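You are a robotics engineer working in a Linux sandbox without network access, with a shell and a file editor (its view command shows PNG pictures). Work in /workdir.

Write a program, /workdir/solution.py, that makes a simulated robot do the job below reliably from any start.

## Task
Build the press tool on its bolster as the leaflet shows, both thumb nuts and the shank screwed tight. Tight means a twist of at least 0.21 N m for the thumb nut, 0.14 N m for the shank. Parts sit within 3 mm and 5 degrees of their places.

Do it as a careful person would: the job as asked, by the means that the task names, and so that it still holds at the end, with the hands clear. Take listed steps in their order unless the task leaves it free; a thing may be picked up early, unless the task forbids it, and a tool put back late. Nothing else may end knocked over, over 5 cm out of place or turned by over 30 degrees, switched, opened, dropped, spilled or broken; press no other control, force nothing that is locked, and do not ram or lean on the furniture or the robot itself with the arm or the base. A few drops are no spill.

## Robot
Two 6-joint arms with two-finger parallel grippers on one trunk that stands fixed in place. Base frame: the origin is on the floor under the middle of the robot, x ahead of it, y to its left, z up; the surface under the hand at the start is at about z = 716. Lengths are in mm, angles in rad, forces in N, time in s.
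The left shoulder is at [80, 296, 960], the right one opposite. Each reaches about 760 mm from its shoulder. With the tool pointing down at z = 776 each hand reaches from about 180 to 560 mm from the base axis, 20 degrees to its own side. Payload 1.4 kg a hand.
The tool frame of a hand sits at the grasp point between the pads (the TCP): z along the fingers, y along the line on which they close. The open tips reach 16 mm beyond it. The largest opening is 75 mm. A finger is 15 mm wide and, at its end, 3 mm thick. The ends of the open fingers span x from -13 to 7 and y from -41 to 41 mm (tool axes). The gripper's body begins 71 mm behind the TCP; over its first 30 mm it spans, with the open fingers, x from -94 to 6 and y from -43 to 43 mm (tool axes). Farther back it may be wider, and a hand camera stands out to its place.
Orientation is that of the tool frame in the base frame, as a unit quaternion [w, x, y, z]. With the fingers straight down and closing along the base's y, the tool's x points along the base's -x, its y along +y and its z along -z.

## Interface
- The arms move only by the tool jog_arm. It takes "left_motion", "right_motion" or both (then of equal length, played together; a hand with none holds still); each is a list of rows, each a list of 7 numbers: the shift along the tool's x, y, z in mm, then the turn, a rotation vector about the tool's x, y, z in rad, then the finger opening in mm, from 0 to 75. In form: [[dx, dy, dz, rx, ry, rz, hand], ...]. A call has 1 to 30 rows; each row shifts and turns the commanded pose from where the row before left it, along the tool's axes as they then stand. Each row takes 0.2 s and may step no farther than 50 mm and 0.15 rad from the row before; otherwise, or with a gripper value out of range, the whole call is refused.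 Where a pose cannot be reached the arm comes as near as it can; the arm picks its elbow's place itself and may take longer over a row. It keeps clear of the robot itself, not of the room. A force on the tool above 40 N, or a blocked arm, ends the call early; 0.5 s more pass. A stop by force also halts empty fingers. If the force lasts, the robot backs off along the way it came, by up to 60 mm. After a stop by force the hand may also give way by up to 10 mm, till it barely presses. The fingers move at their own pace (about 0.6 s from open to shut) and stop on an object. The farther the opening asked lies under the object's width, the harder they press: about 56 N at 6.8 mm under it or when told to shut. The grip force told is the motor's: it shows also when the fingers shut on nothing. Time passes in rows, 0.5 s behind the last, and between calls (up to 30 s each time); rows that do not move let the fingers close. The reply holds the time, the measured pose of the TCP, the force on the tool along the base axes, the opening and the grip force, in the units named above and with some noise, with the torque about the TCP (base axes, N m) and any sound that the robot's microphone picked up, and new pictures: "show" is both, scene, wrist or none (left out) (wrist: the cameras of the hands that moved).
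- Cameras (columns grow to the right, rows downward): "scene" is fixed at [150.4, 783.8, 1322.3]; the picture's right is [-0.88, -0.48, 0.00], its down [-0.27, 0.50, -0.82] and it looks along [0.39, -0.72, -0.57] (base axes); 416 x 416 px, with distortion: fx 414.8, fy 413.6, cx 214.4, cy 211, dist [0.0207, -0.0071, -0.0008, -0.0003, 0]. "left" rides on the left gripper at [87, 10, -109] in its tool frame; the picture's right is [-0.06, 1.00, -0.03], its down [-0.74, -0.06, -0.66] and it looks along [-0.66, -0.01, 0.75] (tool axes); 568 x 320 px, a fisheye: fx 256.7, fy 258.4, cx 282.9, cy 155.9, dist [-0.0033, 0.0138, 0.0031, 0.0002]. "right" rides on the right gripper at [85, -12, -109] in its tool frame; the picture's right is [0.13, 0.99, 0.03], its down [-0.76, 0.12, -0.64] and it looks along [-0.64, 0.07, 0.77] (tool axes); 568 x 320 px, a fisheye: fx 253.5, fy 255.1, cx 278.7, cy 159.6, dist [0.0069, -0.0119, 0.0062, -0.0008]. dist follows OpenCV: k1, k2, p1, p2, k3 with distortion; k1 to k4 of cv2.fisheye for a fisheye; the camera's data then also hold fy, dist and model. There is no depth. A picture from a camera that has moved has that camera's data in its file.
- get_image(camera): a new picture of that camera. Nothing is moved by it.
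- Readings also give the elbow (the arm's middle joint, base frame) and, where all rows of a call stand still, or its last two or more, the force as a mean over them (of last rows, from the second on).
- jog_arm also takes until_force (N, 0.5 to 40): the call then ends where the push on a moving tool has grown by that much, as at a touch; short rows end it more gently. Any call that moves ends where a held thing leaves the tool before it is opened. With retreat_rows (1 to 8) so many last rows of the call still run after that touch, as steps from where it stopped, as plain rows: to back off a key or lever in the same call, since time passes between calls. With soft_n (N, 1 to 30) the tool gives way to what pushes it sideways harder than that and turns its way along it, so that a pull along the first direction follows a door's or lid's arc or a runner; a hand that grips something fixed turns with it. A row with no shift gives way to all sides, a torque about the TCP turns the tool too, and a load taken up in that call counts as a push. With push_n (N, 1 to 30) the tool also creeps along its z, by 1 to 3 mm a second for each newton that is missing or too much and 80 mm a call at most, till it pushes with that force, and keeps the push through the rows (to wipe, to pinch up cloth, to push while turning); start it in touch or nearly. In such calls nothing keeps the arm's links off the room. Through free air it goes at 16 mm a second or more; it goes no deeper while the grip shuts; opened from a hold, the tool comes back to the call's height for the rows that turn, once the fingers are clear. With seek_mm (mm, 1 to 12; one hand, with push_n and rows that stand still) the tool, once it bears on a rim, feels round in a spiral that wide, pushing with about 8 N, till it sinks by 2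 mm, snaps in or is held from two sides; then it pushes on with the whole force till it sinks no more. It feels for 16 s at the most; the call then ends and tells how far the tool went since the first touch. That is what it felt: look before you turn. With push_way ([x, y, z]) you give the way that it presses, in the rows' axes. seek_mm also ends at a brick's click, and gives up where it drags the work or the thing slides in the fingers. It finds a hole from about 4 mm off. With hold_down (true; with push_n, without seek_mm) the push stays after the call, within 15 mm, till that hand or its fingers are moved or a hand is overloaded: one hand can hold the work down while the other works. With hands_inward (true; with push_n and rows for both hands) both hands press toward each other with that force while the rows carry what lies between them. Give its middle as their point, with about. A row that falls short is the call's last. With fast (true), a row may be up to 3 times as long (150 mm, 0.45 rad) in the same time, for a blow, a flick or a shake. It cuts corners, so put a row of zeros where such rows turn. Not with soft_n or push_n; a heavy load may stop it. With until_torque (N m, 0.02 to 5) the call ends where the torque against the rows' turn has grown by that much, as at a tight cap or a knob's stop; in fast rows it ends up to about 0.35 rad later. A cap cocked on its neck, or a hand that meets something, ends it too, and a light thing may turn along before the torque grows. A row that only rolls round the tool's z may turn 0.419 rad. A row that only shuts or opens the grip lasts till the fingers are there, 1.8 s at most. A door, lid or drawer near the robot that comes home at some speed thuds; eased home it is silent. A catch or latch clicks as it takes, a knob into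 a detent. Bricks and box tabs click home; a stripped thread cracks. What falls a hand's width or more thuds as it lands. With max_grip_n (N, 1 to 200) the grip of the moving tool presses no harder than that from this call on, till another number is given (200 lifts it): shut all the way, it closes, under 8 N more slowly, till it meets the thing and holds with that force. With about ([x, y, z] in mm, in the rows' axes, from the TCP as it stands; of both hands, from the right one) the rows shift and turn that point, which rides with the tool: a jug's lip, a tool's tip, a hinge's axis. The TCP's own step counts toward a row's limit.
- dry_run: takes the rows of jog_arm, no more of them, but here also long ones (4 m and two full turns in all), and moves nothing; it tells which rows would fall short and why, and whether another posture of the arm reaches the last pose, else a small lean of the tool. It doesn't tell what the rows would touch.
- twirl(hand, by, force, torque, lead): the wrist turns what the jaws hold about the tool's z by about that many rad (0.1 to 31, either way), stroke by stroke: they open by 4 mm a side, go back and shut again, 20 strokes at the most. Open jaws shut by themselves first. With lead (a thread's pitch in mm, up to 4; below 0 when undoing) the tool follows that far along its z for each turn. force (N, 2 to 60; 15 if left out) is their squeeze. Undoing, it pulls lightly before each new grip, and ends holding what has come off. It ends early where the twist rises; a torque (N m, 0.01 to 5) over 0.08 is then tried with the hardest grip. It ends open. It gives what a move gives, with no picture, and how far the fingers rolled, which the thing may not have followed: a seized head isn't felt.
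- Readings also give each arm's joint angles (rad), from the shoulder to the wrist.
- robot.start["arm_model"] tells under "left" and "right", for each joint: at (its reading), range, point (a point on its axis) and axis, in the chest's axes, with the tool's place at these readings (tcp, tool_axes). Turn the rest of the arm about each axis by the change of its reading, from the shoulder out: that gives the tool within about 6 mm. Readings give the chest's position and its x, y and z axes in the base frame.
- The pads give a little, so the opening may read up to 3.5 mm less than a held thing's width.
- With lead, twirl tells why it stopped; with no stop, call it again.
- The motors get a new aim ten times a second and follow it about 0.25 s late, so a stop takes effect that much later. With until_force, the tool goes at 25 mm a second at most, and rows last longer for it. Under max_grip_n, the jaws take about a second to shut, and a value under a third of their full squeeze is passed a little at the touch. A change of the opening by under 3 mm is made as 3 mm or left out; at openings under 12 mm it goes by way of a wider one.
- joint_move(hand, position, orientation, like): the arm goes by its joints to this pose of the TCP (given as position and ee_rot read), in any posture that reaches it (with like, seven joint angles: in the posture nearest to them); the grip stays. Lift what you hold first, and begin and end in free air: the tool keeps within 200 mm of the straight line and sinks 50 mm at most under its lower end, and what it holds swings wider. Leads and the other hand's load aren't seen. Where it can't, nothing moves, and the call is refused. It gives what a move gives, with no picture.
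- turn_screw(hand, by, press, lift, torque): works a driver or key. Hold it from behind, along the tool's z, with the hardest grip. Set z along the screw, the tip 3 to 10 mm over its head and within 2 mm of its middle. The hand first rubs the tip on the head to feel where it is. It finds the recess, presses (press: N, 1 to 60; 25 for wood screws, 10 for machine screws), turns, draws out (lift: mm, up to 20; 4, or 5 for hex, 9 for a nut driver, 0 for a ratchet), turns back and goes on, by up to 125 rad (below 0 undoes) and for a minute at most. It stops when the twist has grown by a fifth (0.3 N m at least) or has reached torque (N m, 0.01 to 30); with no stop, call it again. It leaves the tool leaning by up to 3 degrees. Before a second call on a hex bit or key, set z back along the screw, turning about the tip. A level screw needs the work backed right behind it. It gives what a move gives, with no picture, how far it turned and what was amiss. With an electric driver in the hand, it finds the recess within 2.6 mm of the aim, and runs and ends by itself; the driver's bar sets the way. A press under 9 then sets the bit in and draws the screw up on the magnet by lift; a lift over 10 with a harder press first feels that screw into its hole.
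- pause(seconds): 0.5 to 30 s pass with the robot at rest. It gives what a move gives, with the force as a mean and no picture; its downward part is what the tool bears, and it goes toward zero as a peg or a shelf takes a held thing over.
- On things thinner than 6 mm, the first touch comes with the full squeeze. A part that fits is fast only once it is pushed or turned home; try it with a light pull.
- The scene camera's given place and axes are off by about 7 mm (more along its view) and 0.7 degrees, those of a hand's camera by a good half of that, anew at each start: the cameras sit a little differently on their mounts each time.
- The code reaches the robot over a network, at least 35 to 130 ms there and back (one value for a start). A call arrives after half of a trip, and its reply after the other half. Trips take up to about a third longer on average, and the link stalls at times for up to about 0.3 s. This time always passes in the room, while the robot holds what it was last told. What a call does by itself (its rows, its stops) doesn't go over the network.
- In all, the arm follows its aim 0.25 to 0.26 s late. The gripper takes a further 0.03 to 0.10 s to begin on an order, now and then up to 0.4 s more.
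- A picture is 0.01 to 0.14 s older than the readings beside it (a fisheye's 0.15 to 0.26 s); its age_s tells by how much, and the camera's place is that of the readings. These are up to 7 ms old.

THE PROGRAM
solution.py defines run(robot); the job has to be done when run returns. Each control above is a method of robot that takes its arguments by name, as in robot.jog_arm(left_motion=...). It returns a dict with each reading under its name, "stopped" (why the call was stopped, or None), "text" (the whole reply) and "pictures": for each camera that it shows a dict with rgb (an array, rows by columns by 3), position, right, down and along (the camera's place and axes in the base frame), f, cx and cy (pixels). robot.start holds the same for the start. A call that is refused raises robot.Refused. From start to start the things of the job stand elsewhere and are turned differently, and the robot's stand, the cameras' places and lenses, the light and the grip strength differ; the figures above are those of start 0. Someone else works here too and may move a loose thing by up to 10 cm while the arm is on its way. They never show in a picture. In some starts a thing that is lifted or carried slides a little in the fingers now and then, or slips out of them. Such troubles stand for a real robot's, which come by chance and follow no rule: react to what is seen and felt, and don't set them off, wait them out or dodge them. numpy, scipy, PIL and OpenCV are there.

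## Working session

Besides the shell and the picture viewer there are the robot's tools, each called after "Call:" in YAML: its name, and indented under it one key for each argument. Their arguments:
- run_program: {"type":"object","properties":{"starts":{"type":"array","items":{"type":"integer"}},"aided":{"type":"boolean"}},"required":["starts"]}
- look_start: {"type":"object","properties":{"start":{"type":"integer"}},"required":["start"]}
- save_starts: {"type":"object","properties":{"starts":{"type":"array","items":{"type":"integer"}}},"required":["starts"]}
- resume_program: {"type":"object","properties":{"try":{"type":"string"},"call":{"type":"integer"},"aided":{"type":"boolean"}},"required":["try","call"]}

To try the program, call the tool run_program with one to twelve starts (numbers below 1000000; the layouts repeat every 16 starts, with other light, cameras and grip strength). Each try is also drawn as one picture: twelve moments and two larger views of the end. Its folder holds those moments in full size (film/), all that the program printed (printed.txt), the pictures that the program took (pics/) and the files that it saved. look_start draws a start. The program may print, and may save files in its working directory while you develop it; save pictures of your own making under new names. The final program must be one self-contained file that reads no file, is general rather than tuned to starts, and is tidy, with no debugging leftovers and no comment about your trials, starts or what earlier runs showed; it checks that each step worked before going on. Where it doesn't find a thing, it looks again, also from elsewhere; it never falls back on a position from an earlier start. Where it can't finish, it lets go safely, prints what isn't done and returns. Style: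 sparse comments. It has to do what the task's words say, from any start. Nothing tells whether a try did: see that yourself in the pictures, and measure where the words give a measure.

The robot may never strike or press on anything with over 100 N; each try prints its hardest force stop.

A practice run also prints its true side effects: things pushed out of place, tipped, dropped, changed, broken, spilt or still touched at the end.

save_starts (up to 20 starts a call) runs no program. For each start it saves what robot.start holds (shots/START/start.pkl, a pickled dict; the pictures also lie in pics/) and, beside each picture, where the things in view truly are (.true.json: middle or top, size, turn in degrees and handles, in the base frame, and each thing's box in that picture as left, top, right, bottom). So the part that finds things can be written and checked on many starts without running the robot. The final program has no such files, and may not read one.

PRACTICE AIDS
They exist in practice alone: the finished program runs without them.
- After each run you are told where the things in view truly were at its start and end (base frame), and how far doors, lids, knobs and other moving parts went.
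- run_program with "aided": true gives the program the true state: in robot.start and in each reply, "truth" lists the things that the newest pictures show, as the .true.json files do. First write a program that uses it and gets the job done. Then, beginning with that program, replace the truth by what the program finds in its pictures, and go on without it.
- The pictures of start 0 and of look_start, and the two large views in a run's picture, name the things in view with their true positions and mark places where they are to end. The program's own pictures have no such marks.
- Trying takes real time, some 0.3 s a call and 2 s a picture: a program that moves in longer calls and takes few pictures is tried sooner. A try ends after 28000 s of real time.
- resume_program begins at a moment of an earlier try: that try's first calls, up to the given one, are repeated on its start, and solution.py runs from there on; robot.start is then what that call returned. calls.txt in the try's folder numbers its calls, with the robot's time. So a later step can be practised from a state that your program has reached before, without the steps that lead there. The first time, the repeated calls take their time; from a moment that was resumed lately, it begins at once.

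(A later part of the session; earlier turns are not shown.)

```bash
cd /workdir; cat src/h_plan.py
```

```text
# ---------------------------------------------------------------- planning

PAD = np.array([-1.5, 0, TIP - 7])
TIPS = np.array(FINGER[0][:4])
TRUNK_MIDDLE, TRUNK_HALF, SHOULDER_POST = 100 * Z, np.array([148, 423, 28]), np.array([43, 290])
PITCHES = np.radians(np.arange(-174, 181, 6))
GRASP_AXES = np.array([[tool_axes(turn, pitch) for turn in np.arange(24) * np.pi / 12] for pitch in PITCHES])
FLIP = rot(np.pi * Y)


def trunk_room(arm, q):
    """How far an arm stays outside the berth that the robot gives its own body."""
    balls = arm.balls(q)
    post = np.column_stack([norm((balls - arm.base)[:, :2]), balls[:, 2]]) - SHOULDER_POST
    gaps = np.minimum(norm((abs(balls - TRUNK_MIDDLE) - TRUNK_HALF).clip(0)), norm(post.clip(0)))
    return (gaps - BALL_RADII)[len(LINK_BALLS):].min() - arm.berths["body"]


def apart(arm, q, other_q):
    """How far an arm stays outside the berth that the robot gives the other."""
    gaps = norm(arm.balls(q)[:, None] - arm.partner.balls(other_q)) - BALL_RADII - BALL_RADII[:, None]
    return gaps.min() - arm.berths["other arm"]


def clearance(bench, arm, T, gap, part=None, pose=None):
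    """How far the hand at T stays from the parts, the leaflet and the trunk.

    The fingers may go down to the bench and onto the given part, which is taken to be at pose.
    """
    near = [p.skin for p in bench.parts if p is not part and norm(p.centre - T[:3, 3]) < 330]
    points = carry(inv(T), np.vstack(near + [-1e3 * Z]))
    own = points[:0] if part is None else carry(inv(T) @ pose, part.shape.skin)
    room = trunk_room(arm, arm.postures(T))
    for k, solid in enumerate(arm.hand(gap) + arm.camera):
        spare = 0 if k in (0, 3) else 3
        close = points if k in (0, 1, 3, 4) else np.vstack([points, own])
        close = close[norm(close - solid.centre) < solid.radius + 30]
        outer = carry(T, solid.points)
        room = min(room, solid.distance(close).min(initial=30) - spare, outer[:, 2].min() - spare if spare else 30,
                   bench.leaflet.distance(outer).min() - 3)
    return room


def travel_room(bench, arm, q):
    """How far the hand and what it holds stay from everything around."""
    T = arm.true_pose(q)
    rooms = [carry(T, TIP * Z)[2], clearance(bench, arm, T, max(arm.gap, arm.opening), arm.held, T @ arm.grasp)]
    if arm.held:
        held = arm.held.at(nudged(T @ arm.grasp, -arm.held.shape.sag * Z))
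        rooms += [held.skin[:, 2].min(), bench.leaflet.distance(held.skin).min()]
        rooms += [held.gap_to(p) for p in bench.parts if p is not arm.held]
    return min(rooms)


def raised(arm, q, height):
    """Joint angles with the tool lifted to a height, and drawn in if it has to be."""
    T = arm.true_pose(q)
    inward = unit((arm.base - T[:3, 3]) * [1, 1, 0])
    for back in range(0, 150, 5):
        up = q + arm.postures(nudged(T, max(0, height - T[2, 3]) * Z + back * inward)) - arm.postures(T)
        if up[2] > min(q[2], 0.6) - 0.01:
            break
    return up.clip(arm.limits[0] + 0.04, arm.limits[1] - 0.04)


def route(bench, arm, goal):
    """The lowest free way to the goal's joint angles: up, across, slowing, and down."""
    low, high = sorted([arm.pose[2, 3], arm.true_pose(goal)[2, 3]])
    allowance = 16 - min(0, apart(arm, arm.q, arm.partner.q))
    best = 3, None
    for level in np.arange(low, high + 190, 20):
        up, down = ([raised(arm, q, z) for z in np.arange(level, arm.true_pose(q)[2, 3] + 1, -25)] + [q] for q in (arm.q, goal))
        length = abs((down[0] - up[0]) * [500, 330, 330, 200, 200, 130]).max() + 1
        across = np.linspace(up[0], down[0], int(length / 16) + 2)
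        room = allowance + min(apart(arm, q, arm.partner.q) for q in [*up, *across[::2], *down])
        for q in across[::-1]:
            room = min(room, travel_room(bench, arm, q)) if room > best[0] else room
        if room > best[0]:
            slowing = [down[0] + (up[0] - down[0]) * left / length for left in (26, 8) if length > 2 * left]
            best = room + 0.5, up[-2::-1] + up[:-1][:1] + slowing + down
            note("  route", level - low, level - high, room)
        if room > 15:
            break
    if best[1] is None:
        raise Trouble("there is no free way")
    return best[1]


def lookout(bench, arm, part, work):
    """A tool pose from which an arm sees, from the side, the part that the other holds; work lists that one's postures."""
    worker, hand, foot = arm.partner, arm.partner.pose, part.T[:3, 3]
    solids = [s.at(hand) for s in worker.hand(worker.gap) + worker.camera]
    solids += [s for p in bench.parts if p is not part and norm(p.centre - foot) < 300 for s in p.solids]
    marks = np.vstack([part.skin[part.shape.skin[:, 2] < 15] - down * Z for down in (0, 12 + part.shape.sag)])
    costs, poses = [], []
    for turn, slope in itertools.product(np.linspace(-1.2, 1.2, 17), (0.35, 0.5, 0.7)):
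        bearing = heading(foot - arm.base) + turn
        way = rot(bearing * Z) @ rot(slope * Y) @ X
        hidden = np.any([solid.hides(foot - 220 * way, marks) for solid in solids], 0).mean()
        for distance, aside, tilt in itertools.product((175, 200, 230, 270, 330), (-0.7, -0.5, 0.5, 0.7), (0.8, 1.05)):
            R = tool_axes(bearing + aside, tilt - slope)
            poses.append(frame(foot - distance * way - R @ arm.mount[:3, 3], R))
            costs.append(distance / 100 + 4 * hidden - 2.5 * min(abs(way @ hand[:3, 1]), 0.75) + abs(aside) + 0.3 * abs(turn))
    postures = arm.postures(np.array(poses))
    for berth, k in itertools.product((8, 0), np.argsort(costs)):
        if (arm.leeway(postures[k]) > 0.12 and min(apart(arm, postures[k], q) for q in work) > berth
                and poses[k][2, 3] > 45 and clearance(bench, arm, poses[k], 0) > 20
                and min(apart(arm, q, worker.q) for q in np.linspace(arm.q, postures[k], 12)[1:]) > 0):
            note("  lookout", berth, costs[k], min(costs), poses[k][:3, 3], (poses[k] @ arm.mount)[:3, 3] - foot)
            return poses[k]


class Seat:
    """A pose for a part, on the bench or on a body of other parts.

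    mouths are the heights above it at which the part has to find an opening;
    from the height slack it slides home by itself; force is the most that it is pushed with;
    stir tells that it has to shove loose plates into line on its way.
    """

    def __init__(self, pose, body=(), mouths=(), slack=0.0, force=4.0, stir=False, cost=0.0):
        self.pose, self.body, self.mouths, self.slack = pose, body, mouths, slack
        self.force, self.stir, self.cost = force, stir, cost

    @property
    def T(self):
        return self.body[0].T @ self.pose if self.body else self.pose

    def holds(self, part):
        miss = inv(self.T) @ part.T
        return norm(miss[:2, 3]) < 3 and -12 < miss[2, 3] < 2.6 and miss[2, 2] > 0.99


def pinches(axes, spots):
    """Tool poses with these axes that have the pads at the spots, or as low as the bench allows."""
    poses = np.tile(np.eye(4), (*axes.shape[:2], 1, 1))
    poses[..., :3, :3], poses[..., :3, 3] = axes, spots - axes @ PAD
    poses[..., 2, 3] = np.maximum(poses[..., 2, 3], 1.3 - (axes[..., 2, :] @ TIPS.T).min(-1))
    return poses


def square_grasps(shape, T):
    """Tool poses for a part at T, by the hand's pitch against the part and its turn about the part's axis."""
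    bottom, top = shape.rounds[0, 3:] if shape.round else shape.blocks[0, 2:]
    axes = GRASP_AXES if shape.round and abs(T[2, 2]) > 0.8 else GRASP_AXES[:, ::12]
    end = np.where(np.cos(PITCHES) > -0.01, 1, -1)[:, None]
    overhang = (end[..., None] * axes[..., 2, :] @ (PAD - TIPS).T).max(-1)
    depth = np.minimum(min(0.42 * (top - bottom), 30), top - bottom - 1.5 - overhang)
    return pinches(T[:3, :3] @ axes, carry(T, (np.where(end > 0, top, bottom) - end * depth)[..., None] * Z))


def rough_grasps(shape, T):
    """Tool poses that take a plate or a lying part aslant or by its ends: only good for moving it on the bench."""
    yaws = heading(T[:3, 2 * shape.round]) + np.array((-0.55, -0.3, 0.3, 0.55) + (1.2, 1.57, 1.94) * shape.round)
    axes = np.array([[tool_axes(yaw + turn, tilt) for turn in (0, np.pi)] for yaw in yaws for tilt in np.linspace(-0.9, 0.9, 13)])
    middle = carry(T, (shape.height if shape.round else shape.blocks[0, 3]) / 2 * Z)
    return pinches(axes.reshape(-1, 2 - shape.round, 3, 3), middle)


def span(shape, tool):
    """How wide a part is between the fingers of a tool that has this pose against it."""
    points = carry(inv(tool), shape.skin)
    between = FINGERS[1][0].distance(points * [1, 0, 1]) < 1
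    return 2 * abs(points[between, 1]).max(initial=shape.width / 2)


Stop = namedtuple("Stop", "arm part seat square tool opening lift")


class Station:
    """What it costs each arm to hold a part at a seat, for each of the square or the rough grasps."""

    def __init__(self, bench, arms, part, seat, square=True):
        self.bench, self.arms, self.part, self.seat, self.square = bench, arms, part, seat, square
        self.poses = (square_grasps if square else rough_grasps)(part.shape, seat.T)
        tilt = np.arccos(-self.poses[..., 2, 2].clip(-1, 1))
        costs = []
        for arm in arms:
            q = arm.postures(self.poses)
            lifted = arm.postures(frame(max(28, 14 + part.shape.sag + max(seat.mouths, default=0)) * Z) @ self.poses)
            leeway = np.minimum(arm.leeway(q), arm.leeway(lifted))
            eyes = (self.poses @ arm.mount)[..., :3, 3]
            mouth = carry(seat.T, (max(seat.mouths, default=0) + 2) * Z)
            blind = np.any([solid.hides(mouth, eyes) for p in seat.body for solid in p.solids], 0)
            cost = (0.5 * tilt + (1 + 2 * bool(seat.mouths)) * tilt ** 2 + 1.5 * blind
                    + 3 * (0.3 - leeway).clip(0) + 1.5 * (1.25 - q[..., 2]).clip(0)
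                    + 0.05 * abs(q[..., 5]) + 0.5 * (-self.poses[..., 2, 0]).clip(None, 0) ** 2)
            low = (self.poses[..., 2, :3] @ np.vstack([s.points for s in arm.housing + arm.camera]).T).min(-1)
            costs.append(np.where((leeway > 0.06) & (low + self.poses[..., 2, 3] > 4), cost + seat.cost, np.inf))
        self.by_turn = np.array(costs)
        self.costs = self.by_turn.min(-1)
        self.checked = {}

    def check(self, k, grasp):
        """Settles the cost for one arm and grasp, with the room that the hand has."""
        arm, part, best, choice = self.arms[k], self.part, np.inf, None
        for turn in np.argsort(self.by_turn[k, grasp]):
            tool = inv(self.seat.T) @ self.poses[grasp, turn]
            width = span(part.shape, tool)
            for opening, lift in itertools.product(np.minimum([width + 16, width + 9], 75), {0, self.seat.slack}):
                cost = self.by_turn[k, grasp, turn] + 0.043 * (width + 16 - opening) + 0.6 * (lift > 0)
                if cost < best and opening > width + 6:
                    T = nudged(self.seat.T, lift * Z)
                    room = min(clearance(self.bench, arm, T @ tool, gap, part, T) for gap in (opening, width))
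                    cost += 0.12 * max(0, 8 - room) + 0.6 * max(0, 3 - room) if room > 1 else np.inf
                    if cost < best:
                        best, choice = cost, Stop(arm, part, self.seat, self.square, tool, opening, lift)
        self.costs[k, grasp], self.checked[k, grasp] = best, choice

    def as_held(self):
        """If a hand has the part already, leaves only the grasp that it has."""
        for k, arm in enumerate(self.arms):
            if arm.held is self.part:
                use = k, abs(wrap(PITCHES - np.arctan2(-arm.grasp[0, 2], -arm.grasp[2, 2]))).argmin()
                self.costs[:] = np.inf
                self.costs[use], self.checked[use] = 0.0, None
        return self


def cheapest_way(stations, sources, limit=40.0):
    """The first two stops on the best way from one of the first stations to the last, if there is one."""
    while True:
        costs = np.array([station.costs.ravel() for station in stations])
        legs = costs[:, None] + costs + 2.0
        total, before, _ = dijkstra(legs.min(-1), indices=range(sources), min_only=True, return_predecessors=True)
        if total[-1] > limit:
            return []
        way, grasps = [len(stations) - 1], stations[0].costs.shape[1]
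        while way[0] >= sources:
            way.insert(0, before[way[0]])
        uses = [(stations[n], divmod(legs[a, b].argmin(), grasps)) for a, b in zip(way, way[1:]) for n in (a, b)]
        if all(use in station.checked for station, use in uses):
            note("  way", total[-1], [(s.seat.T[:3, 3].round(), u[0], round(np.degrees(PITCHES[u[1]])) if s.square else "r%d" % u[1], round(s.costs[u], 2)) for s, u in uses])
            return [station.checked[use] for station, use in uses[:2]]
        for station, use in uses:
            if use not in station.checked:
                station.check(*use)


def relays(bench, part):
    """Seats where a part can wait for another grip: free patches of bench, and its hole in the rack."""
    taken = (bench.margin < 45) | (bench.leaflet.distance(CELLS) < 40) | (CELLS[..., 0] < 190)
    for solid in (solid for other in bench.parts if other is not part for solid in other.solids):
        hull = cv2.convexHull(((solid.points - CELLS[0, 0]) / CELL)[:, [1, 0]].round().astype(np.int32))
        taken = cv2.fillConvexPoly(taken.astype(np.uint8), hull, 1) > 0
    free = (ndimage.distance_transform_edt(~taken) * CELL).clip(0, 45)
    shape, seats = part.shape, []
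    for rest in shape.rests[:1 + (shape.round and part.T[2, 2] < 0.8)]:
        on_end = shape.round and rest[2, 2] > 0.8
        wobbly = on_end and shape.height > 3 * shape.rounds[:, 2].min()
        for yaw in np.arange(0, 0.1 if on_end else np.pi * (1 + shape.round), np.pi / 6):
            T = frame(R=rot(yaw * Z)) @ rest
            footprint = np.zeros((71, 71), np.uint8)
            footprint[tuple((carry(T, shape.skin)[:, :2] / CELL + 35).round().astype(int).T)] = 1
            room = cv2.erode(free.astype(np.float32), footprint)
            for y in (-260, -110, 0, 110, 260):
                cell = np.unravel_index(np.argmax(room - 0.15 * norm(CELLS - [330, y, 0]) - 99 * (room < 14)), room.shape)
                if room[cell] >= 14:
                    seats.append(Seat(frame(CELLS[cell]) @ T, cost=0.5 * wobbly + 0.01 * (45 - room[cell])))
    for rack in bench.named("rack") * shape.round:
        for x, y, diameter, floor, top in rack.shape.bores:
            *_, width, _, length = shape.rounds[-1]
            depth = min(length, top - floor)
            seat = Seat(frame([x, y, top - depth]), [rack], [depth])
            if 1 < diameter - width < 3 and all(norm((p.centre - seat.T[:3, 3])[:2]) > 15 for p in bench.parts):
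                seats.append(seat)
    return seats


def plan(bench, arms, part, goal):
    """Where to take a part, and where to put it next, on its way to the goal."""
    station = partial(Station, bench, arms, part)
    sources, last = [station(Seat(part.T)).as_held()], station(goal)
    if len(part.solids) == 1 and part.T[2, 2] < 0.8 and not any(arm.held for arm in arms):
        sources.append(station(Seat(part.T @ frame(part.shape.height * Z, FLIP))))
    return (cheapest_way(sources + [last], len(sources), 6.0)
            or cheapest_way(sources + [station(seat) for seat in relays(bench, part)] + [last], len(sources)))


def plan_aside(bench, arms, part, square=True):
    """Where to take a part, and where to leave it handy."""
    seats = [seat for seat in relays(bench, part) if square or abs(seat.T[2, 2] - part.T[2, 2]) < 0.5]
    stations = [Station(bench, arms, part, seat, square) for seat in seats + [Seat(part.T)]]
    stations[-1].as_held()
    return seats and cheapest_way(stations, len(seats))[::-1]


def next_moves(bench, arms, part, goal):
    """Moves that get a part nearer to its goal, the best first; a neighbour may have to make way."""
    neighbours = sorted((p for p in bench.parts if p is not part and bench.loose(p)), key=part.gap_to)
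    for other in neighbours:
        if other.lying and part.gap_to(other) < 1.5:
            yield plan_aside(bench, arms, other) or plan_aside(bench, arms, other, square=False)
    yield plan(bench, arms, part, goal)
    for other in [part] + [p for p in neighbours if part.gap_to(p) < 60]:
        yield plan_aside(bench, arms, other)
        if other.lying or not other.shape.round:
            yield plan_aside(bench, arms, other, square=False)
```

```bash
cd /workdir; cat src/i_hand.py
```

```text
# ---------------------------------------------------------------- handling a part

SLIPS = corners(np.arange(-8, 8.1), [0], np.arange(-7, 7.1))
AIMS = corners(*[np.arange(-4, 4.1, 0.2)] * 2, [0]).reshape(41, 41, 3)
WIGGLE = np.array([12, 20, 16, 22, 22, 18]) * 1e-3
STEEL = 77e-6  # N / mm^3


class Lost(Trouble):
    """A part is not where it was thought to be."""

    def __init__(self, part):
        super().__init__(f"the {part.name} is not where it was")
        self.part = part


class Hold:
    """A part in an arm's fingers. It may slide and pitch between the pads, so both cameras watch it."""

    def __init__(self, bench, arm):
        self.bench, self.arm, self.part = bench, arm, arm.held
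        self.spin = np.eye(4)

    def track(self, shots, hint=0.0):
        """Finds the part between the pads; hint is how much lower than thought a touch suggests it to be."""
        part, others = self.part, [p for p in self.bench.parts if p is not self.part]
        tool, G = shots[0].tool, self.arm.grasp
        part.put(tool @ frame(G[:3, 3] * [1, 0, 1], tool_axes(0, np.arctan2(-G[0, 2], -G[2, 2])).T))
        down = -tool[2, :3] * [1, 0, 1]
        slips = SLIPS + (hint / 2 * down).round()
        surprises = slips - 0.75 * np.outer((slips @ down).clip(*sorted((0, hint))), down)
        pad, shifts = tool @ frame(PAD), slips @ tool[:3, :3].T
        lever = norm(carry(inv(pad), part.skin)[:, ::2]).max()
        pitches = np.arange(-int(0.4 * lever), int(0.4 * lever) + 1) / lever
        turns = [nudged(np.eye(4), turn=pitch * tool[:3, 1], about=pad[:3, 3]) for pitch in pitches]
        depth = 1.0 if shots[1:] else 0.01
        odds = -np.log1p(norm(surprises / [1, 1, depth ** 3]) ** 2) - 1.5 * np.log1p((pitches[:, None] / 0.02) ** 2)
        for shot, lines in zip(shots, (part.rims, part.outline)):
            points, tangents = lines(shot, others)
            plain = shot.without_edges([p.outline(shot, self.bench.parts) for p in others if p.gap_to(part) < 40])
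            odds += [plain.agreement(carry(T, points), tangents @ T[:3, :3].T, shifts) for T in turns]
            odds -= len(points) * (0.015 * norm(surprises) + 0.008 * lever * abs(pitches)[:, None])
        i, j = np.unravel_index(odds.argmax(), odds.shape)
        part.put(frame(shifts[j]) @ turns[i] @ part.T)
        spread = [0.2 + 0.5 * depth, 0.3, 0.7 * depth, 0.004, (0.1 + 0.6 * depth) / lever, 0.008 * (not part.shape.round)]
        fit = fit_pose([part], shots, others, spread, pad, (2, 1.5, 1.2))
        self.arm.grasp = inv(tool) @ part.T
        note("  track", slips[j, ::2], round(pitches[i] * 1e3), fit[0][:6] * [1, 1, 1, 1e3, 1e3, 1e3], fit[2])

    def slide(self, shots, hint):
        """Looks whether the part has slid a long way down, as it can while it is carried."""
        part, tool = self.part, shots[0].tool
        others = [p for p in self.bench.parts if p is not part]
        plains = [shot.without_edges([p.outline(shot, others) for p in others if p.gap_to(part) < 60]) for shot in shots]
        drops, down = np.arange(-2, 36), tool[:3, :3] @ (-tool[2, :3] * [1, 0, 1])
        shifts = np.outer(np.arange(-3, 4), cross(down, tool[:3, 1]))
        merits = 3.0 * ((drops < 4) | (abs(drops - hint) < 2))
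        for (k, drop), view in itertools.product(enumerate(drops), plains):
            points, tangents = part.at(nudged(part.T, drop * down)).outline(view, others)
            merits[k] += view.agreement(points, tangents, shifts).max() - 0.15 * len(points)
        drop = drops[merits.argmax()]
        note("  slide", hint, drop, merits[drops >= 4].max() - merits[drops < 4].max())
        self.arm.grasp = inv(tool) @ nudged(part.T, drop * (drop >= 4) * down)

    def check(self):
        if self.arm.slipped:
            raise Trouble(f"the {self.part.name} slipped from the fingers")

    def foot(self, seat):
        """Where the part is against its seat."""
        return (self.arm.pose @ self.arm.grasp)[:3, 3] - seat.T[:3, 3]

    def height(self, seat):
        """How far the part's highest end is above its seat."""
        ends = np.outer([-1, 1], np.max(self.part.shape.bores[:, 0], initial=0) * X)
        return carry(inv(seat.T) @ self.arm.pose @ self.arm.grasp, ends)[:, 2].max()

    def tool(self, seat, shift):
        return nudged(seat.T @ self.spin, shift) @ inv(self.arm.grasp)

    def sight(self, seat, hint=0.0):
        self.check()
        shots = watch(self.bench, self.arm, seat.body)
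        clear = self.foot(seat)[2] > max(seat.mouths) + 9
        if clear:
            self.slide(shots, hint)
        self.track(shots, 0.0 if clear else hint)
        note("  SIGHT", self.foot(seat), offset(seat.T @ self.spin, self.arm.pose @ self.arm.grasp)[3:] * 1e3)
        dump("sight", (shots, self.bench.parts, self.part, seat))

    def put(self, stop):
        arm, seat = self.arm, stop.seat
        foot, top = self.foot(seat), max(seat.mouths, default=0)
        engaged = norm(foot[:2]) < 3.5 and foot[2] < top - 1.5
        wanted = inv(seat.T) @ arm.pose if engaged else stop.tool
        across = (wanted @ arm.grasp)[:3, 1]
        self.spin = frame(R=rot((heading(across) - np.pi / 2 if self.part.shape.round else np.pi * (across[1] < 0)) * Z))
        if not engaged:
            withdraw(arm, 30)
            travel(self.bench, arm, self.tool(seat, (top + 14 + self.part.shape.sag) * Z))
            look(self.bench, arm)
        self.check()
        if seat.mouths:
            post = lookout(self.bench, arm.partner, self.part, [arm.q, arm.postures(self.tool(seat, 0 * Z))])
            if post is not None:
                arm.partner.opening = 0
                travel(self.bench, arm.partner, post)
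                look(self.bench, arm.partner)
            self.insert(seat, stop.lift)
            self.part.put(nudged(seat.T, max(0, self.foot(seat)[2]) * (stop.lift == 0) * Z))
        else:
            arm.reach(self.tool(seat, 4 * Z), (3, 3, 2.5))
            self.lower(seat, 0, seat.force)
            self.part.put(nudged(seat.T, self.foot(seat) * [1, 1, 0]))
        self.check()
        release(arm, min(stop.opening, arm.gap + 12))

    def insert(self, seat, goal):
        """Brings the part down to a height over its seat, backing off and starting afresh where it jams."""
        self.sight(seat)
        for force, back in [(6, 0), (12, 0), (18, 3), (18, 3), (18, max(seat.mouths) + 8)] * 2:
            for mouth in seat.mouths:
                if self.height(seat) > mouth - 1.5:
                    self.enter(seat, mouth)
            height = self.lower(seat, goal, min(force, seat.force))
            if height > goal + 1.2:
                self.sight(seat, min((height - level for level in (0, *seat.mouths)), key=abs).clip(-7, 7))
            if self.height(seat) < goal + max(1.2 if force < seat.force else 2.4, seat.slack / 3):
                return
            if back:
                withdraw(self.arm, back if back < 8 else back - height)
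        raise Trouble(f"the {self.part.name} jams")

    def enter(self, seat, mouth):
        """Pecks at the likeliest spot that is left until the part drops into the opening."""
        odds = (1 + norm(AIMS / 0.8) ** 2) ** -2
        for attempt in range(12):
            aim = AIMS.reshape(-1, 3)[blur(odds, 2.5).argmax()]
            if self.arm.reach(self.tool(seat, aim + mouth * Z), (2, 2, 2), above=6, tries=4) > 6:
                above = self.foot(seat)[2] - mouth
                withdraw(self.arm, 15)
                self.sight(seat, above)
                raise Trouble(f"something is in the {self.part.name}'s way")
            self.sight(seat)
            self.arm.reach(self.tool(seat, aim + mouth * Z), (0.5, 0.5, 3.5), above=5.5, tries=4,
                           turn=0.03 if self.part.shape.round else 0.004)
            self.arm.dip(self.foot(seat)[2] - mouth, 2.5)
            foot = self.foot(seat) - mouth * Z
            self.sight(seat, max(foot[2], 0))
            if -2 < self.height(seat) - mouth < -0.5:
                self.lower(seat, mouth - 4, 4)
                self.sight(seat)
            note("PECK", self.part.name, attempt, aim[:2], foot, self.foot(seat)[:2], self.height(seat) - mouth)
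            if self.height(seat) < mouth - 2:
                return
            odds *= 1 - 0.6 * np.exp(-(norm(AIMS - foot * [1, 1, 0]) / 0.9) ** 2)
        raise Trouble(f"the {self.part.name} does not go in")

    def lower(self, seat, goal, most):
        """Guides the part down to a height over its seat, pressing and wiggling where it sticks."""
        arm, force = self.arm, 0.0
        height = self.foot(seat)[2]
        while height > goal:
            path = arm.line(self.tool(seat, height * Z), self.tool(seat, max(goal - 2, height - (8 if force else 20)) * Z), 2.5)
            way = np.tanh((path[-1] - arm.solve(self.tool(seat, height * Z))) / 0.003)
            path += path[-1:] * (1 if not force else 14 if seat.stir else 5)
            beats = np.arange(len(path))[::-1, None] * (force > 0)
            stir = np.sin(2.6 * (beats // 2) + [0, np.pi / 2, 0]) * [1, 1, 0] * (beats > 1) * (force / 2 + 2)
            push = (stir - force / 2 * Z if seat.stir else -force * Z) @ arm.rates()[:3] / STIFFNESS
            push = push / max(1, abs(push).max() / 0.3) + WIGGLE * np.sin(beats * [1.6, 1.9, 1.4, 1.5, 1.3, 1.7])
            arm.send([q + arm.lead(q, way) + extra for q, extra in zip(path, push)])
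            before, height = height, self.foot(seat)[2]
            note("  lower", force, self.foot(seat), offset(seat.T @ self.spin, arm.pose @ arm.grasp)[3:] * 1e3, felt(arm)[0])
            if before - height < (1.5 if force else 4):
                if force >= most or force and height < goal + 1.2:
                    break
                force = min(force + 6, most)
        return height


def look(bench, arm, slack=1.0):
    """A registered picture; it is taken again if the arm seems to have crept."""
    for _ in range(2):
        shot, expected = arm.shoot(), arm.bias.copy()
        if arm.held:
            arm.held.put(shot.tool @ arm.grasp)
        if norm((bench.register(shot, slack).wobble - expected) / WOBBLE) < 8:
            break
        note("!! again", shot.wobble / WOBBLE)
        arm.send([], 3)
    if arm.held:
        arm.held.put(shot.tool @ arm.grasp)
    return shot


def watch(bench, arm, body):
    """Pictures of a body of parts, lined up with its first, from an arm and from the other unless that is parked."""
    shots = [look(bench, viewer, 1.5) for viewer in [arm] + [arm.partner] * (not arm.partner.parked)]
    base, whole = body[0], bench.group(body[0])
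    shares = [bench.align(shot, whole, 1.5 * WOBBLE) for shot in shots]
    if max(shares) < 0.45 and bench.settle(whole, shots, 16) < 0.4:
        raise Lost(whole[0])
    if base is not whole[0]:
        before = base.T
        fit = fit_pose([base], shots, bench.parts, [0.7, 0.7, 0.3, 0.002, 0.002, 0.008])
        move_all([p for p in whole if p.centre[2] > before[2, 3] - 1 and p is not base], base.T @ inv(before))
        note("  base", fit[0][:6] * [1, 1, 1, 1e3, 1e3, 1e3], fit[2])
    return [shot for shot in shots if bench.align(shot, [base], WOBBLE) > 0.45 or shot.arm is arm]


def height_left(bench, arm, part, seat, least):
    """Looks how far a part that was let go still stands above its seat; least is how clearly it has to show."""
    expected = (part.T - seat.T)[2, 3]
    shots = watch(bench, arm, seat.body)
    plains = [shot.without_edges([p.outline(shot, bench.parts) for p in seat.body if p is not part]) for shot in shots]
    heights = np.arange(-2, max(seat.mouths) + 1.5, 0.5)
    merits = -2.5 * np.log1p(((heights - expected) / 1.5) ** 2)
    for (k, height), view in itertools.product(enumerate(heights), plains):
        part.put(nudged(seat.T, height * Z))
        merits[k] += view.agreement(*part.rims(view, bench.parts), np.zeros((1, 3)))[0]
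        merits[k] += 15 * part.tint(view, bench.parts) * (part.colour not in ("grey", "gold"))
    height = heights[merits.argmax()]
    part.put(nudged(seat.T, height * Z))
    fit = fit_pose([part], shots, bench.parts, [0.5, 0.5, 0.5, 0.004, 0.004, 0.006], reaches=(2, 1.5, 1.2))
    note("SEEN", part.name, expected, height, max(merits), max(merits[abs(heights - height) > 2.5]), best_shift([part], plains, bench.parts, 0.5, 0.5)[0], offset(seat.T, part.T)[:3], fit[2])
    dump("seen", (shots, bench.parts, part, seat))
    if best_shift([part], plains, bench.parts, 0.5, 0.5)[0] < least:
        raise Lost(part)
    return (part.T - seat.T)[2, 3]


def travel(bench, arm, T):
    """Takes the tool to T. Where room is short there, it lines up above before it comes down."""
    arm.bias[:] = 0
    goal = arm.solve(T)
    lifted = (raised(arm, goal, T[2, 3] + z) for z in range(0, 100, 8))
    above = next((q for q in lifted if travel_room(bench, arm, q) > 11), goal)
    start = arm.true_pose(above)
    arm.follow(route(bench, arm, above))
    arm.sync()
    if start[2, 3] > T[2, 3] + 4:
        note("  lined up", start[2, 3] - T[2, 3])
        look(bench, arm)
        arm.reach(start, (2, 2, 5), tries=3, turn=0.03)
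        arm.follow(arm.line(start, T, 6))


def park(bench, arm):
    if not arm.parked:
        travel(bench, arm, arm.parking)


def make_room(bench, arm):
    """Parks the other arm; this one goes first if it is in the way."""
    try:
        park(bench, arm.partner)
    except Trouble:
        arm.partner.sync()
        park(bench, arm)
        park(bench, arm.partner)


def withdraw(arm, height):
    arm.follow([raised(arm, arm.q, arm.pose[2, 3] + z) for z in np.linspace(0, height, int(height / 7) + 2)[1:]], 1)


def release(arm, opening):
    covered = arm.held.skin[:, 2].max() - carry(arm.pose, TIP * Z)[2] if arm.held else 30
    arm.load = 0.0
    arm.ease()
    arm.grip(opening)
    arm.held, arm.grasp = None, np.eye(4)
    withdraw(arm, 14 + max(0, covered))


def confirm(bench, part, shot):
    """Updates a part's place from a close picture, or raises Lost."""
    before, (radius, least) = part.T, (4, 0.08) if part.shape.round else (12, 0.35)
    if len(shot.knots) < 5:
        bench.align(shot, bench.group(part), [2, 2, 1.5, 0, 0, 0])
    share = bench.settle(bench.group(part), [shot], radius)
    evidence = bench.evidence(part, [shot])
    note("  confirm", offset(before, part.T)[[0, 1, 5]] * [1, 1, 1e3], share, evidence)
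    dump("confirm", (shot, bench.parts, part))
    if evidence is not None and min(evidence, share - 0.2) < least * 0.5 ** bench.doubts(part):
        raise Lost(part)


def pick(bench, stop):
    arm, part = stop.arm, stop.part
    part.put(stop.seat.T)
    hover = (14 + max(0, part.solids[0].points[:, 2].max() - carry(part.T @ stop.tool, TIP * Z)[2])) * Z
    make_room(bench, arm)
    arm.opening = stop.opening
    travel(bench, arm, nudged(part.T @ stop.tool, hover))
    confirm(bench, part, look(bench, arm))
    T = part.T @ stop.tool
    arm.reach(nudged(T, hover - 4 * Z), (2.5, 2.5, 5), tries=3, turn=0.03)
    arm.follow(arm.line(nudged(T, hover - 4 * Z), nudged(T, 5 * Z), 6))
    arm.reach(T, (1.4, 1.4, 1.0), turn=0.03)
    arm.grip(0)
    note("GRIP", part.name, arm.gap - part.shape.width, offset(T, arm.pose)[:3])
    if not part.shape.width - 2.5 < arm.gap < (span(part.shape, stop.tool) + 1.2 if stop.square else 75):
        release(arm, max(arm.gap + 8, stop.opening))
        raise Lost(part)
    shot = look(bench, arm)
    if not stop.square:
        bench.settle([part], [shot], 8, np.linspace(-0.6, 0.6, 25))
    arm.held, arm.grasp, arm.load = part, inv(shot.tool) @ part.T, STEEL * part.shape.volume
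    if stop.square:
        Hold(bench, arm).track([shot])
    dump("grip", (shot, bench.parts, part))
```

```bash
cd /workdir; cat src/j_screw.py src/k_job.py src/z_dev.py
```

```text
# ---------------------------------------------------------------- screwing

class Screwing:
    """Turns a part on the thread that it stands on, in strokes of the hand about the part's axis."""

    def __init__(self, bench, arms, part, start, thread):
        self.bench, self.part, self.thread = bench, part, thread
        self.length, self.opening = thread.length * bench.size, part.shape.width + 12
        self.seat = Seat(start.pose @ frame(-self.length * Z), start.body, [self.length + max(start.mouths)])
        self.height = (part.T - self.seat.T)[2, 3]
        sweeps = [(self.sweep(arm, poses), arm, pitch) for arm in arms
                  for pitch, poses in zip(PITCHES, square_grasps(part.shape, self.seat.T)) if 0.15 < pitch < 0.9]
        self.tools, self.arm, _ = max(sweeps, key=lambda sweep: len(sweep[0]) - 12 * sweep[2] - 99 * (len(sweep[0]) < 3))
        note("SWEEP", len(self.tools), self.arm.side, _)
        if len(self.tools) < 3:
            raise Failure(f"no hand can turn the {part.name}")

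    def sweep(self, arm, poses):
        """The longest clockwise run of the tool poses round the part that the arm can go through."""
        free = [arm.leeway(q) > 0.25 and abs(q[5]) < 1.6
                and clearance(self.bench, arm, T, self.opening, self.part, self.seat.T) > 1
                for q, T in zip(arm.postures(poses), poses)]
        runs = [list(run) for ok, run in itertools.groupby(range(23, -25, -1), free.__getitem__) if ok]
        return inv(self.seat.T) @ poses[max(runs, key=len, default=[])]

    def pose(self, tool, above=0.0):
        return nudged(self.seat.T, (max(self.height, 0) + above) * Z) @ tool

    def measure(self):
        self.height = height_left(self.bench, self.arm, self.part, self.seat, 0.12)

    def approach(self):
        arm, first = self.arm, self.tools[0]
        make_room(self.bench, arm)
        arm.opening = self.opening
        travel(self.bench, arm, self.pose(first, 40))
        self.measure()
        arm.reach(self.pose(first, 35), (2.5, 2.5, 5), tries=3, turn=0.1)
        arm.follow(arm.line(self.pose(first, 35), self.pose(first, 2), 6))

    def run_down(self, goal):
        """Screws the part on until it stands that high above its seat, or sits on it."""
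        advance, squeeze = self.thread.pitch * self.bench.size * (len(self.tools) - 1) / 24, 12
        self.approach()
        while self.height > goal + advance / 2:
            before, count = self.height, int(min(self.height - goal, 2.7) / advance + 0.5)
            for _ in range(count):
                self.stroke(self.tools, squeeze, 3.0 * (self.height > self.length - 2))
                self.height -= advance
            self.part.put(nudged(self.seat.T, (before + self.height) / 2 * Z))
            self.measure()
            if before - self.height < 0.3 * count * advance:
                if self.height < 2:
                    break
                if squeeze > 30:
                    raise Trouble(f"the {self.part.name} does not take the thread")
                squeeze += 8
                self.stroke(self.tools[::-1], squeeze, 3.0)
        withdraw(self.arm, 40)

    def path(self, tools):
        """Opens the hand and brings it to the first of these poses; returns the joint angles for all."""
        path = [self.arm.solve(self.pose(tool)) for tool in tools]
        nearest = norm(np.array(path) - self.arm.q).argmin()
        if nearest or self.arm.opening == 0:
            self.arm.opening = self.opening
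            self.arm.follow(path[:max(nearest, 1)][::-1], wait=1, fast=True)
            self.arm.sync()
        self.arm.reach(self.pose(tools[0]), (3, 3, 2), tries=3, turn=0.15)
        return path

    def let_go(self):
        arm, gap = self.arm, self.arm.gap
        arm.load = 0.0
        arm.ease()
        self.path(self.tools)
        if gap < self.part.shape.width - 4:
            raise Trouble(f"the fingers missed the {self.part.name}")

    def stroke(self, tools, squeeze, push):
        """One turn of the hand with a light grip, which slips once the part is home."""
        arm, path = self.arm, self.path(tools)
        arm.opening, arm.load = 0, -push
        arm.follow(path[1:], wait=1, fast=True, max_grip_n=squeeze)
        note("STROKE", true_of(arm, self.part), self.height, (path[-1] - arm.q) * 1e3, arm.twist, arm.gap, DEV.last[arm.side + "_finger_force"])
        self.let_go()

    def twists(self, tools, opening):
        """Turns the hand in small steps and tells the twist that it feels after each."""
        path = self.path(tools)
        self.arm.grip(opening)
        for a, b in zip(path, path[1:]):
            for q in np.linspace(a, b, 4)[1:]:
                self.arm.follow([q])
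                yield self.arm.twist

    def tighten(self):
        """Turns with the full grip until the twist is well over the one asked, against that of an empty turn."""
        skip, asked = max(0, len(self.tools) - 5) // 2, self.thread.twist
        self.tools = self.tools[skip:skip + 5]
        self.approach()
        idle, reached = ndimage.median_filter(list(self.twists(self.tools, self.opening)), 3, mode="mirror"), 0.0
        note("IDLE", (idle * 100).round())
        for _ in range(14):
            felt, before = [0.0, 0.0], reached
            for twist, friction in zip(self.twists(self.tools, 0), idle):
                felt.append(twist - friction)
                reached = max(np.mean(felt[-3:]), np.mean(felt[-2:]) - 0.04, felt[-1] - 0.15)
                if reached > asked + 0.13:
                    break
            note("TIGHT", self.part.name, true_of(self.arm, self.part), (np.array(felt[2:]) * 100).round(), self.arm.gap, DEV.last[self.arm.side + "_finger_force"])
            self.let_go()
            if reached > asked + 0.13 or asked + 0.05 < reached < before + 0.03:
                withdraw(self.arm, 40)
                return
        raise Trouble(f"the {self.part.name} does not get tight")


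# ---------------------------------------------------------------- the job

# Tool poses of the left hand for the survey: x, y, z, yaw, tilt, side lean. The right hand mirrors them.
SURVEY = [(250, 420, 165, 0.3, -0.5, 0), (260, 230, 165, -0.2, -0.5, 0.15), (270, 40, 155, -0.1, -0.45, -0.1),
          (390, 0, 155, -1.4, -0.05, 0.1), (470, 70, 155, 0.4, 0, -0.1), (400, 170, 180, -0.4, -0.2, 0),
          (390, 330, 155, 0.9, -0.2, 0.2), (270, 560, 160, 1.0, -0.3, 0), (380, 480, 165, 0, -0.2, -0.1),
          (480, 520, 160, 0.7, 0.2, 0), (510, 400, 155, -0.7, -0.05, 0), (520, 220, 155, 0.1, 0.1, 0.1),
          (470, 50, 160, -0.5, 0.15, 0), (380, 120, 160, 0.8, 0, 0)]

# The leaflet's steps: the plate that gives the place, places along it, levels of the seat and of the openings,
# free slide, push, whether to stir, and the thread (length, pitch, twist in N m) that takes it on from there.
Thread = namedtuple("Thread", "length pitch twist")
Step = namedtuple("Step", "name base places level mouths slack force stir thread", defaults=[False, None])
STEPS = [Step("dowel", "bolster", (-DOWEL_X, DOWEL_X), 4, [22], 0, 18),
         Step("die plate", "bolster", (0,), 22, [62], 0, 18),
         Step("spacer", "bolster", (-DOWEL_X, DOWEL_X), 36, [62], 12, 12),
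         Step("stripper plate", "bolster", (0,), 46, [62], 0, 18),
         Step("pillar", "bolster", (-PILLAR_X, PILLAR_X), 4, [22], 0, 18),
         Step("spring", "bolster", (-PILLAR_X, PILLAR_X), 22, [104], 20, 6),
         Step("bush", "bolster", (-PILLAR_X, PILLAR_X), 66, [104], 15, 18),
         Step("punch plate", "bolster", (0,), 72, [104, 88], 0, 18),
         Step("thin punch", "punch plate", (-PUNCH_X, PUNCH_X), -24, [14], 0, 12, True),
         Step("thick punch", "punch plate", (0,), -24, [14], 0, 12, True),
         Step("head plate", "punch plate", (0,), 24, [48, 30], 0, 18),
         Step("thumb nut", "punch plate", (-DOWEL_X, DOWEL_X), 43.5, [48], 0, 6, thread=Thread(7.5, 1.25, 0.21)),
         Step("shank", "head plate", (0,), 8, [12], 0, 6, thread=Thread(6, 1.5, 0.14))]


class Builder:
    def __init__(self, robot):
        self.arms = [Arm(robot, side) for side in ("left", "right")]
        self.arms[0].partner, self.arms[1].partner = self.arms[::-1]
        self.bench, self.stop, self.snags = None, None, 0
        self.tasks = []
        for step in STEPS:
            self.tasks += [("fit", step, x) for x in step.places]
            self.tasks += [("tighten", step, x) for x in step.places[::-1] + step.places[1:] if step.thread]

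    @property
    def holder(self):
        return next((arm for arm in self.arms if arm.held), None)

    def survey_poses(self, arm, turn=0.0):
        poses = [frame([x, arm.sign * y, z], tool_axes(arm.sign * yaw + turn, tilt, arm.sign * side))
                 for x, y, z, yaw, tilt, side in SURVEY]
        return [T for T in poses if arm.leeway(arm.postures(T)) > 0.03]

    def survey(self):
        """Calibrates both arms and finds the parts."""
        def visit(arm, T, rest):
            try:
                arm.follow([arm.solve(T)], rest)
            except Trouble:
                arm.sync()

        visit(self.arms[1], self.arms[1].parking, 0)
        shots = []
        for arm in self.arms:
            taken, fingers = [], []
            for n, T in enumerate(self.survey_poses(arm)):
                arm.opening = 0
                visit(arm, T, 2)
                taken.append((arm.picture(), arm, arm.q, arm.command - arm.q, 0))
                if n in (1, 5):
                    fingers.append((taken[-1][0], 0))
                    for gap in (75, 35):
                        arm.grip(gap)
                        fingers.append((arm.picture(), arm.gap))
            visit(arm, arm.parking, 0)
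            arm.fit_mount(fingers)
            shots += [Shot(*state) for state in taken]
        self.bench = Bench(shots)
        for least, any_face in ((0.24, False), (0.2, True)):
            self.bench.find(shots, least, any_face)
        self.search("bolster")
        self.bench.built = self.bench.named("bolster")
        note("SURVEY", self.bench.size, self.bench.missing())
        dump("survey", (self, shots))

    def posts(self, near, turn=0.0):
        """(arm, pose) for the free poses of the survey, those with the best view of a place first."""
        def cost(post):
            arm, spots = post[0], carry(inv(post[1]), near + 50 * spokes(6))
            rays = carry(inv(arm.mount), spots)
            hidden = np.any([solid.hides(arm.mount[:3, 3], spots) for solid in arm.hand(0)], 0)
            return np.mean(norm(rays) + 400 * (hidden | (abs(rays[:, :2]) > rays[:, 2:] * [1.4, 0.6]).any(1)))

        free = [(arm, T) for arm in self.arms if not arm.held for T in self.survey_poses(arm, turn)
                if clearance(self.bench, arm, T, 0) > 12]
        return sorted(free, key=cost)

    def tour(self, posts):
        shots = []
        for arm, T in sorted(posts, key=lambda post: (post[0].parked, post[0].side)):
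            make_room(self.bench, arm)
            arm.opening = 0
            try:
                travel(self.bench, arm, T)
                shots.append(look(self.bench, arm))
            except Trouble:
                arm.sync()
        return shots

    def search(self, name):
        """If such a part is missing, looks for it: near where it was last, then all over, then from other sides."""
        bench, shots = self.bench, []
        near = bench.missed[-1].centre * [1, 1, 0] if bench.missed else 450 * X
        for turn, first, last, least in ((0, 0, 4, 0.32), (0, 4, 10, 0.28), (0, 10, None, 0.22), (0.6, 0, None, 0.14)):
            if name in bench.missing():
                shots += self.tour(self.posts(near, turn)[first:last])
                for _, part in bench.candidates(name, [shot.without(bench.parts) for shot in shots], any_face=True)[:1]:
                    shots += self.tour(self.posts(part.centre, -0.5)[:3])
                bench.find(shots, least, any_face=True)
                note("SEARCH", name, near, len(shots), [(p.centre, p.T[2, 2]) for p in bench.named(name)])
                dump("search", (shots, bench))
        if name in bench.missing():
            raise Failure(f"a {name} is nowhere to be seen")

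    def shoved(self, group):
        """Looks whether the rack or the bolster was moved with all that it carries, and follows it."""
        before = group[0].T
        shots = self.tour(self.posts(group[0].centre)[:4])
        if self.bench.settle(group, shots, 112) > 0.55 and norm((group[0].T - before)[:3, 3]) > 3:
            return True
        move_all(group, before @ inv(group[0].T))
        return False

    def move(self, part, goal):
        """Moves the part one leg toward its goal, or what is in its way aside."""
        bench = self.bench
        if not self.holder:
            note("PLAN", part.name, part.centre)
            stops = next(filter(None, next_moves(bench, self.arms, part, goal)), None)
            if not stops:
                raise Failure(f"no hand can bring the {part.name} to its place")
            self.stop, self.snags = stops[1], 0
            pick(bench, stops[0])
        arm = self.holder
        if self.stop.square:
            onward = arm.held.name == part.name and self.snags < 2
            stops = plan(bench, self.arms, arm.held, goal) if onward else plan_aside(bench, self.arms, arm.held)
            self.stop = stops[1] if stops else self.stop
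        Hold(bench, arm).put(self.stop)
        if self.stop.seat is goal:
            height_left(bench, arm, self.stop.part, goal, 0.14)

    def fit(self, step, goal):
        """Works on bringing a part into its seat; True once it has been seen there."""
        bench = self.bench
        self.search(step.name)
        part = min(set(bench.named(step.name)) - set(bench.built), key=lambda p: norm((p.T - goal.T)[:3, 3]))
        if self.holder or not goal.holds(part):
            self.move(part, goal)
            return False
        if step.thread:
            # One nut alone would tip the head plate, so the first stops just short of it.
            last = all(p in bench.built or p is part for p in bench.named(step.name))
            Screwing(bench, self.arms, part, goal, step.thread).run_down(-0.4 if last else 0.3)
        elif part.shape.round:
            part.put(goal.T)
        bench.built.append(part)
        return True

    def tighten(self, step, goal):
        part = min(self.bench.named(step.name), key=lambda p: norm((p.T - goal.T)[:3, 3]))
        Screwing(self.bench, self.arms, part, goal, step.thread).tighten()
        return True

    def recover(self, setback):
        """Frees the hands after a setback, and sees to a part that has gone astray."""
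        bench = self.bench
        self.snags += 1
        for arm in self.arms:
            if not arm.synced:
                arm.send([], 4)
                arm.sync()
            if arm.slipped:
                part, seat = arm.held, self.stop.seat
                part.put(arm.pose @ arm.grasp)
                release(arm, part.shape.width + 9)
                if seat.mouths and norm((part.T - seat.T)[:2, 3]) < 12:
                    height_left(bench, arm, part, seat, 0.2)
                else:
                    bench.forget(part)
            elif not arm.held and arm.opening == 0 and arm.gap > 3:
                release(arm, arm.gap + 12)
        if isinstance(setback, Lost):
            part = setback.part
            if (bench.loose(part) or not self.shoved(bench.group(part))) and part not in bench.built:
                bench.forget(part)
        if self.holder:
            make_room(bench, self.holder)

    def persist(self, action):
        """Repeats an action until it tells that it is done."""
        setback = None
        for _ in range(14):
            try:
                if setback:
                    self.recover(setback)
                    setback = None
                if action():
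                    return
            except (Trouble, ValueError, cv2.error) as trouble:
                note("TROUBLE", trouble, "" if isinstance(trouble, Trouble) else traceback.format_exc())
                print(f"Trying again: {trouble}.")
                setback = trouble
        raise Failure("too many tries came to nothing")

    def build(self):
        while self.tasks:
            action, step, x = self.tasks[0]
            dump("state_" + action + "_" + step.name, self)
            self.persist(partial(getattr(self, action), step, self.seat(step, x)))
            self.tasks.pop(0)
        dump("state_end", self)

    def seat(self, step, x):
        size, body = self.bench.size, sorted(self.bench.built, key=lambda p: p.name != step.base)
        mouths = [(mouth - step.level) * size for mouth in step.mouths]
        return Seat(frame(np.array([x, 0, step.level]) * size), body, mouths, step.slack, step.force, step.stir)

    def retire(self):
        """Lets go of what is held, on the bench if it can, and takes the hands away."""
        with suppress(Trouble):
            self.recover(None)
            if self.holder:
                stops = self.stop.square and plan_aside(self.bench, self.arms, self.holder.held)
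                Hold(self.bench, self.holder).put(stops[1] if stops else self.stop)
        for arm in self.arms * 2:
            with suppress(Trouble):
                if arm.held:
                    release(arm, arm.gap + 12)
                park(self.bench, arm)


def run(robot):
    builder = Builder(robot)
    try:
        builder.survey()
        builder.build()
        print("The press tool is built and screwed tight.")
    except (Failure, Trouble, robot.Refused) as reason:
        left = dict.fromkeys(f"{action} {step.name}" for action, step, _ in builder.tasks)
        print(f"Stopped: {reason}. Not done: {', '.join(left)}.")
    if builder.bench:
        builder.retire()
# ---------------------------------------------------------------- development only
import pickle, sys, types, io, base64, zlib, time, traceback
np.set_printoptions(precision=1, suppress=True, linewidth=200)
DEV = types.SimpleNamespace(calls=0, time=0.0, log=None, replies=[], pics=0, cap=9000, began=time.time())


def note(*a):
    if DEV.log is None:
        DEV.log = open('log.txt', 'w')
    print(f'[{DEV.calls} {DEV.time:.0f}]', *(f'{x:.2f}' if isinstance(x, (float, np.floating)) else x for x in a), file=DEV.log, flush=True)


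class Spy:
    def __init__(self, robot):
        self._r, self.start, self.Refused = robot, robot.start, robot.Refused

    def __getattr__(self, name):
        def call(**k):
            if time.time() - DEV.began > DEV.cap:
                raise RuntimeError('wall cap')
            DEV.calls += 1
            o = getattr(self._r, name)(**k)
            DEV.time = o.get('time', DEV.time)
            DEV.last = o if 'left_position' in o else DEV.last
            DEV.replies.append((DEV.calls, name, k, {a: b for a, b in o.items() if a != 'pictures'}))
            odd = [l for l in o['text'].splitlines() if not l.startswith(('time:', 'left_', 'right_', 'chest', 'left joints allow', 'right joints allow'))]
            if name != 'get_image' and (odd or o.get('stopped')):
                note('!!', name, o.get('stopped'), odd)
            return o
        return call


class Dumper(pickle.Pickler):
    def persistent_id(self, obj):
        if isinstance(obj, Spy):
            return 'robot'
        if isinstance(obj, type) and globals().get(obj.__name__) is obj and obj.__module__ == Solid.__module__:
            return obj.__name__

    def reducer_override(self, obj):
        if isinstance(obj, View):
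            d = {k: v for k, v in obj.__dict__.items() if k not in ('open_pixels', 'colours', 'grain', 'rgb')}
            white = obj.arm.white if hasattr(obj, 'arm') else 1
            d['_png'] = cv2.imencode('.png', (obj.rgb * white).round().clip(0, 255).astype(np.uint8))[1].tobytes(), white
            return object.__new__, (type(obj),), d
        return NotImplemented


def _view_state(self, d):
    png, white = d.pop('_png', (None, None))
    self.__dict__.update(d)
    if png is not None:
        self.rgb = (cv2.imdecode(np.frombuffer(png, np.uint8), 1) / white).astype(np.float32)


View.__setstate__ = _view_state


def dump(name, obj):
    with open(f'{DEV.calls:04d}_{name.replace(" ", "_")}.pkl', 'wb') as f:
        Dumper(f, 4).dump(obj)


def undump(data, robot=None):
    u = pickle.Unpickler(io.BytesIO(data))
    u.persistent_load = lambda k: robot if k == 'robot' else globals()[k]
    return u.load()


def felt(arm):
    return np.array(DEV.last[arm.side + '_ft_force']), np.array(DEV.last[arm.side + '_torque']) * 1e3


final_run = globals().get('run')


def run(robot):
    robot, t = Spy(robot), time.time()
    DEV.last, DEV.began = robot.start, t
    try:
        (globals().get('experiment') or final_run)(robot)
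    except Exception:
        note(traceback.format_exc())
        print("EXC", traceback.format_exc().splitlines()[-1])
    finally:
        note('END wall', time.time() - t)
        pickle.dump(DEV.replies, open('replies.pkl', 'wb'))


def true_of(arm, part):
    if not getattr(DEV, 'aided', 0):
        return ''
    things = arm.robot.get_image(camera=arm.side).get('truth', [])
    things = things if isinstance(things, list) else sum(things.values(), [])
    return [(t['centre'], t['yaw'], t['tilt']) for t in things if part.name in str(t.get('name', t))]
```

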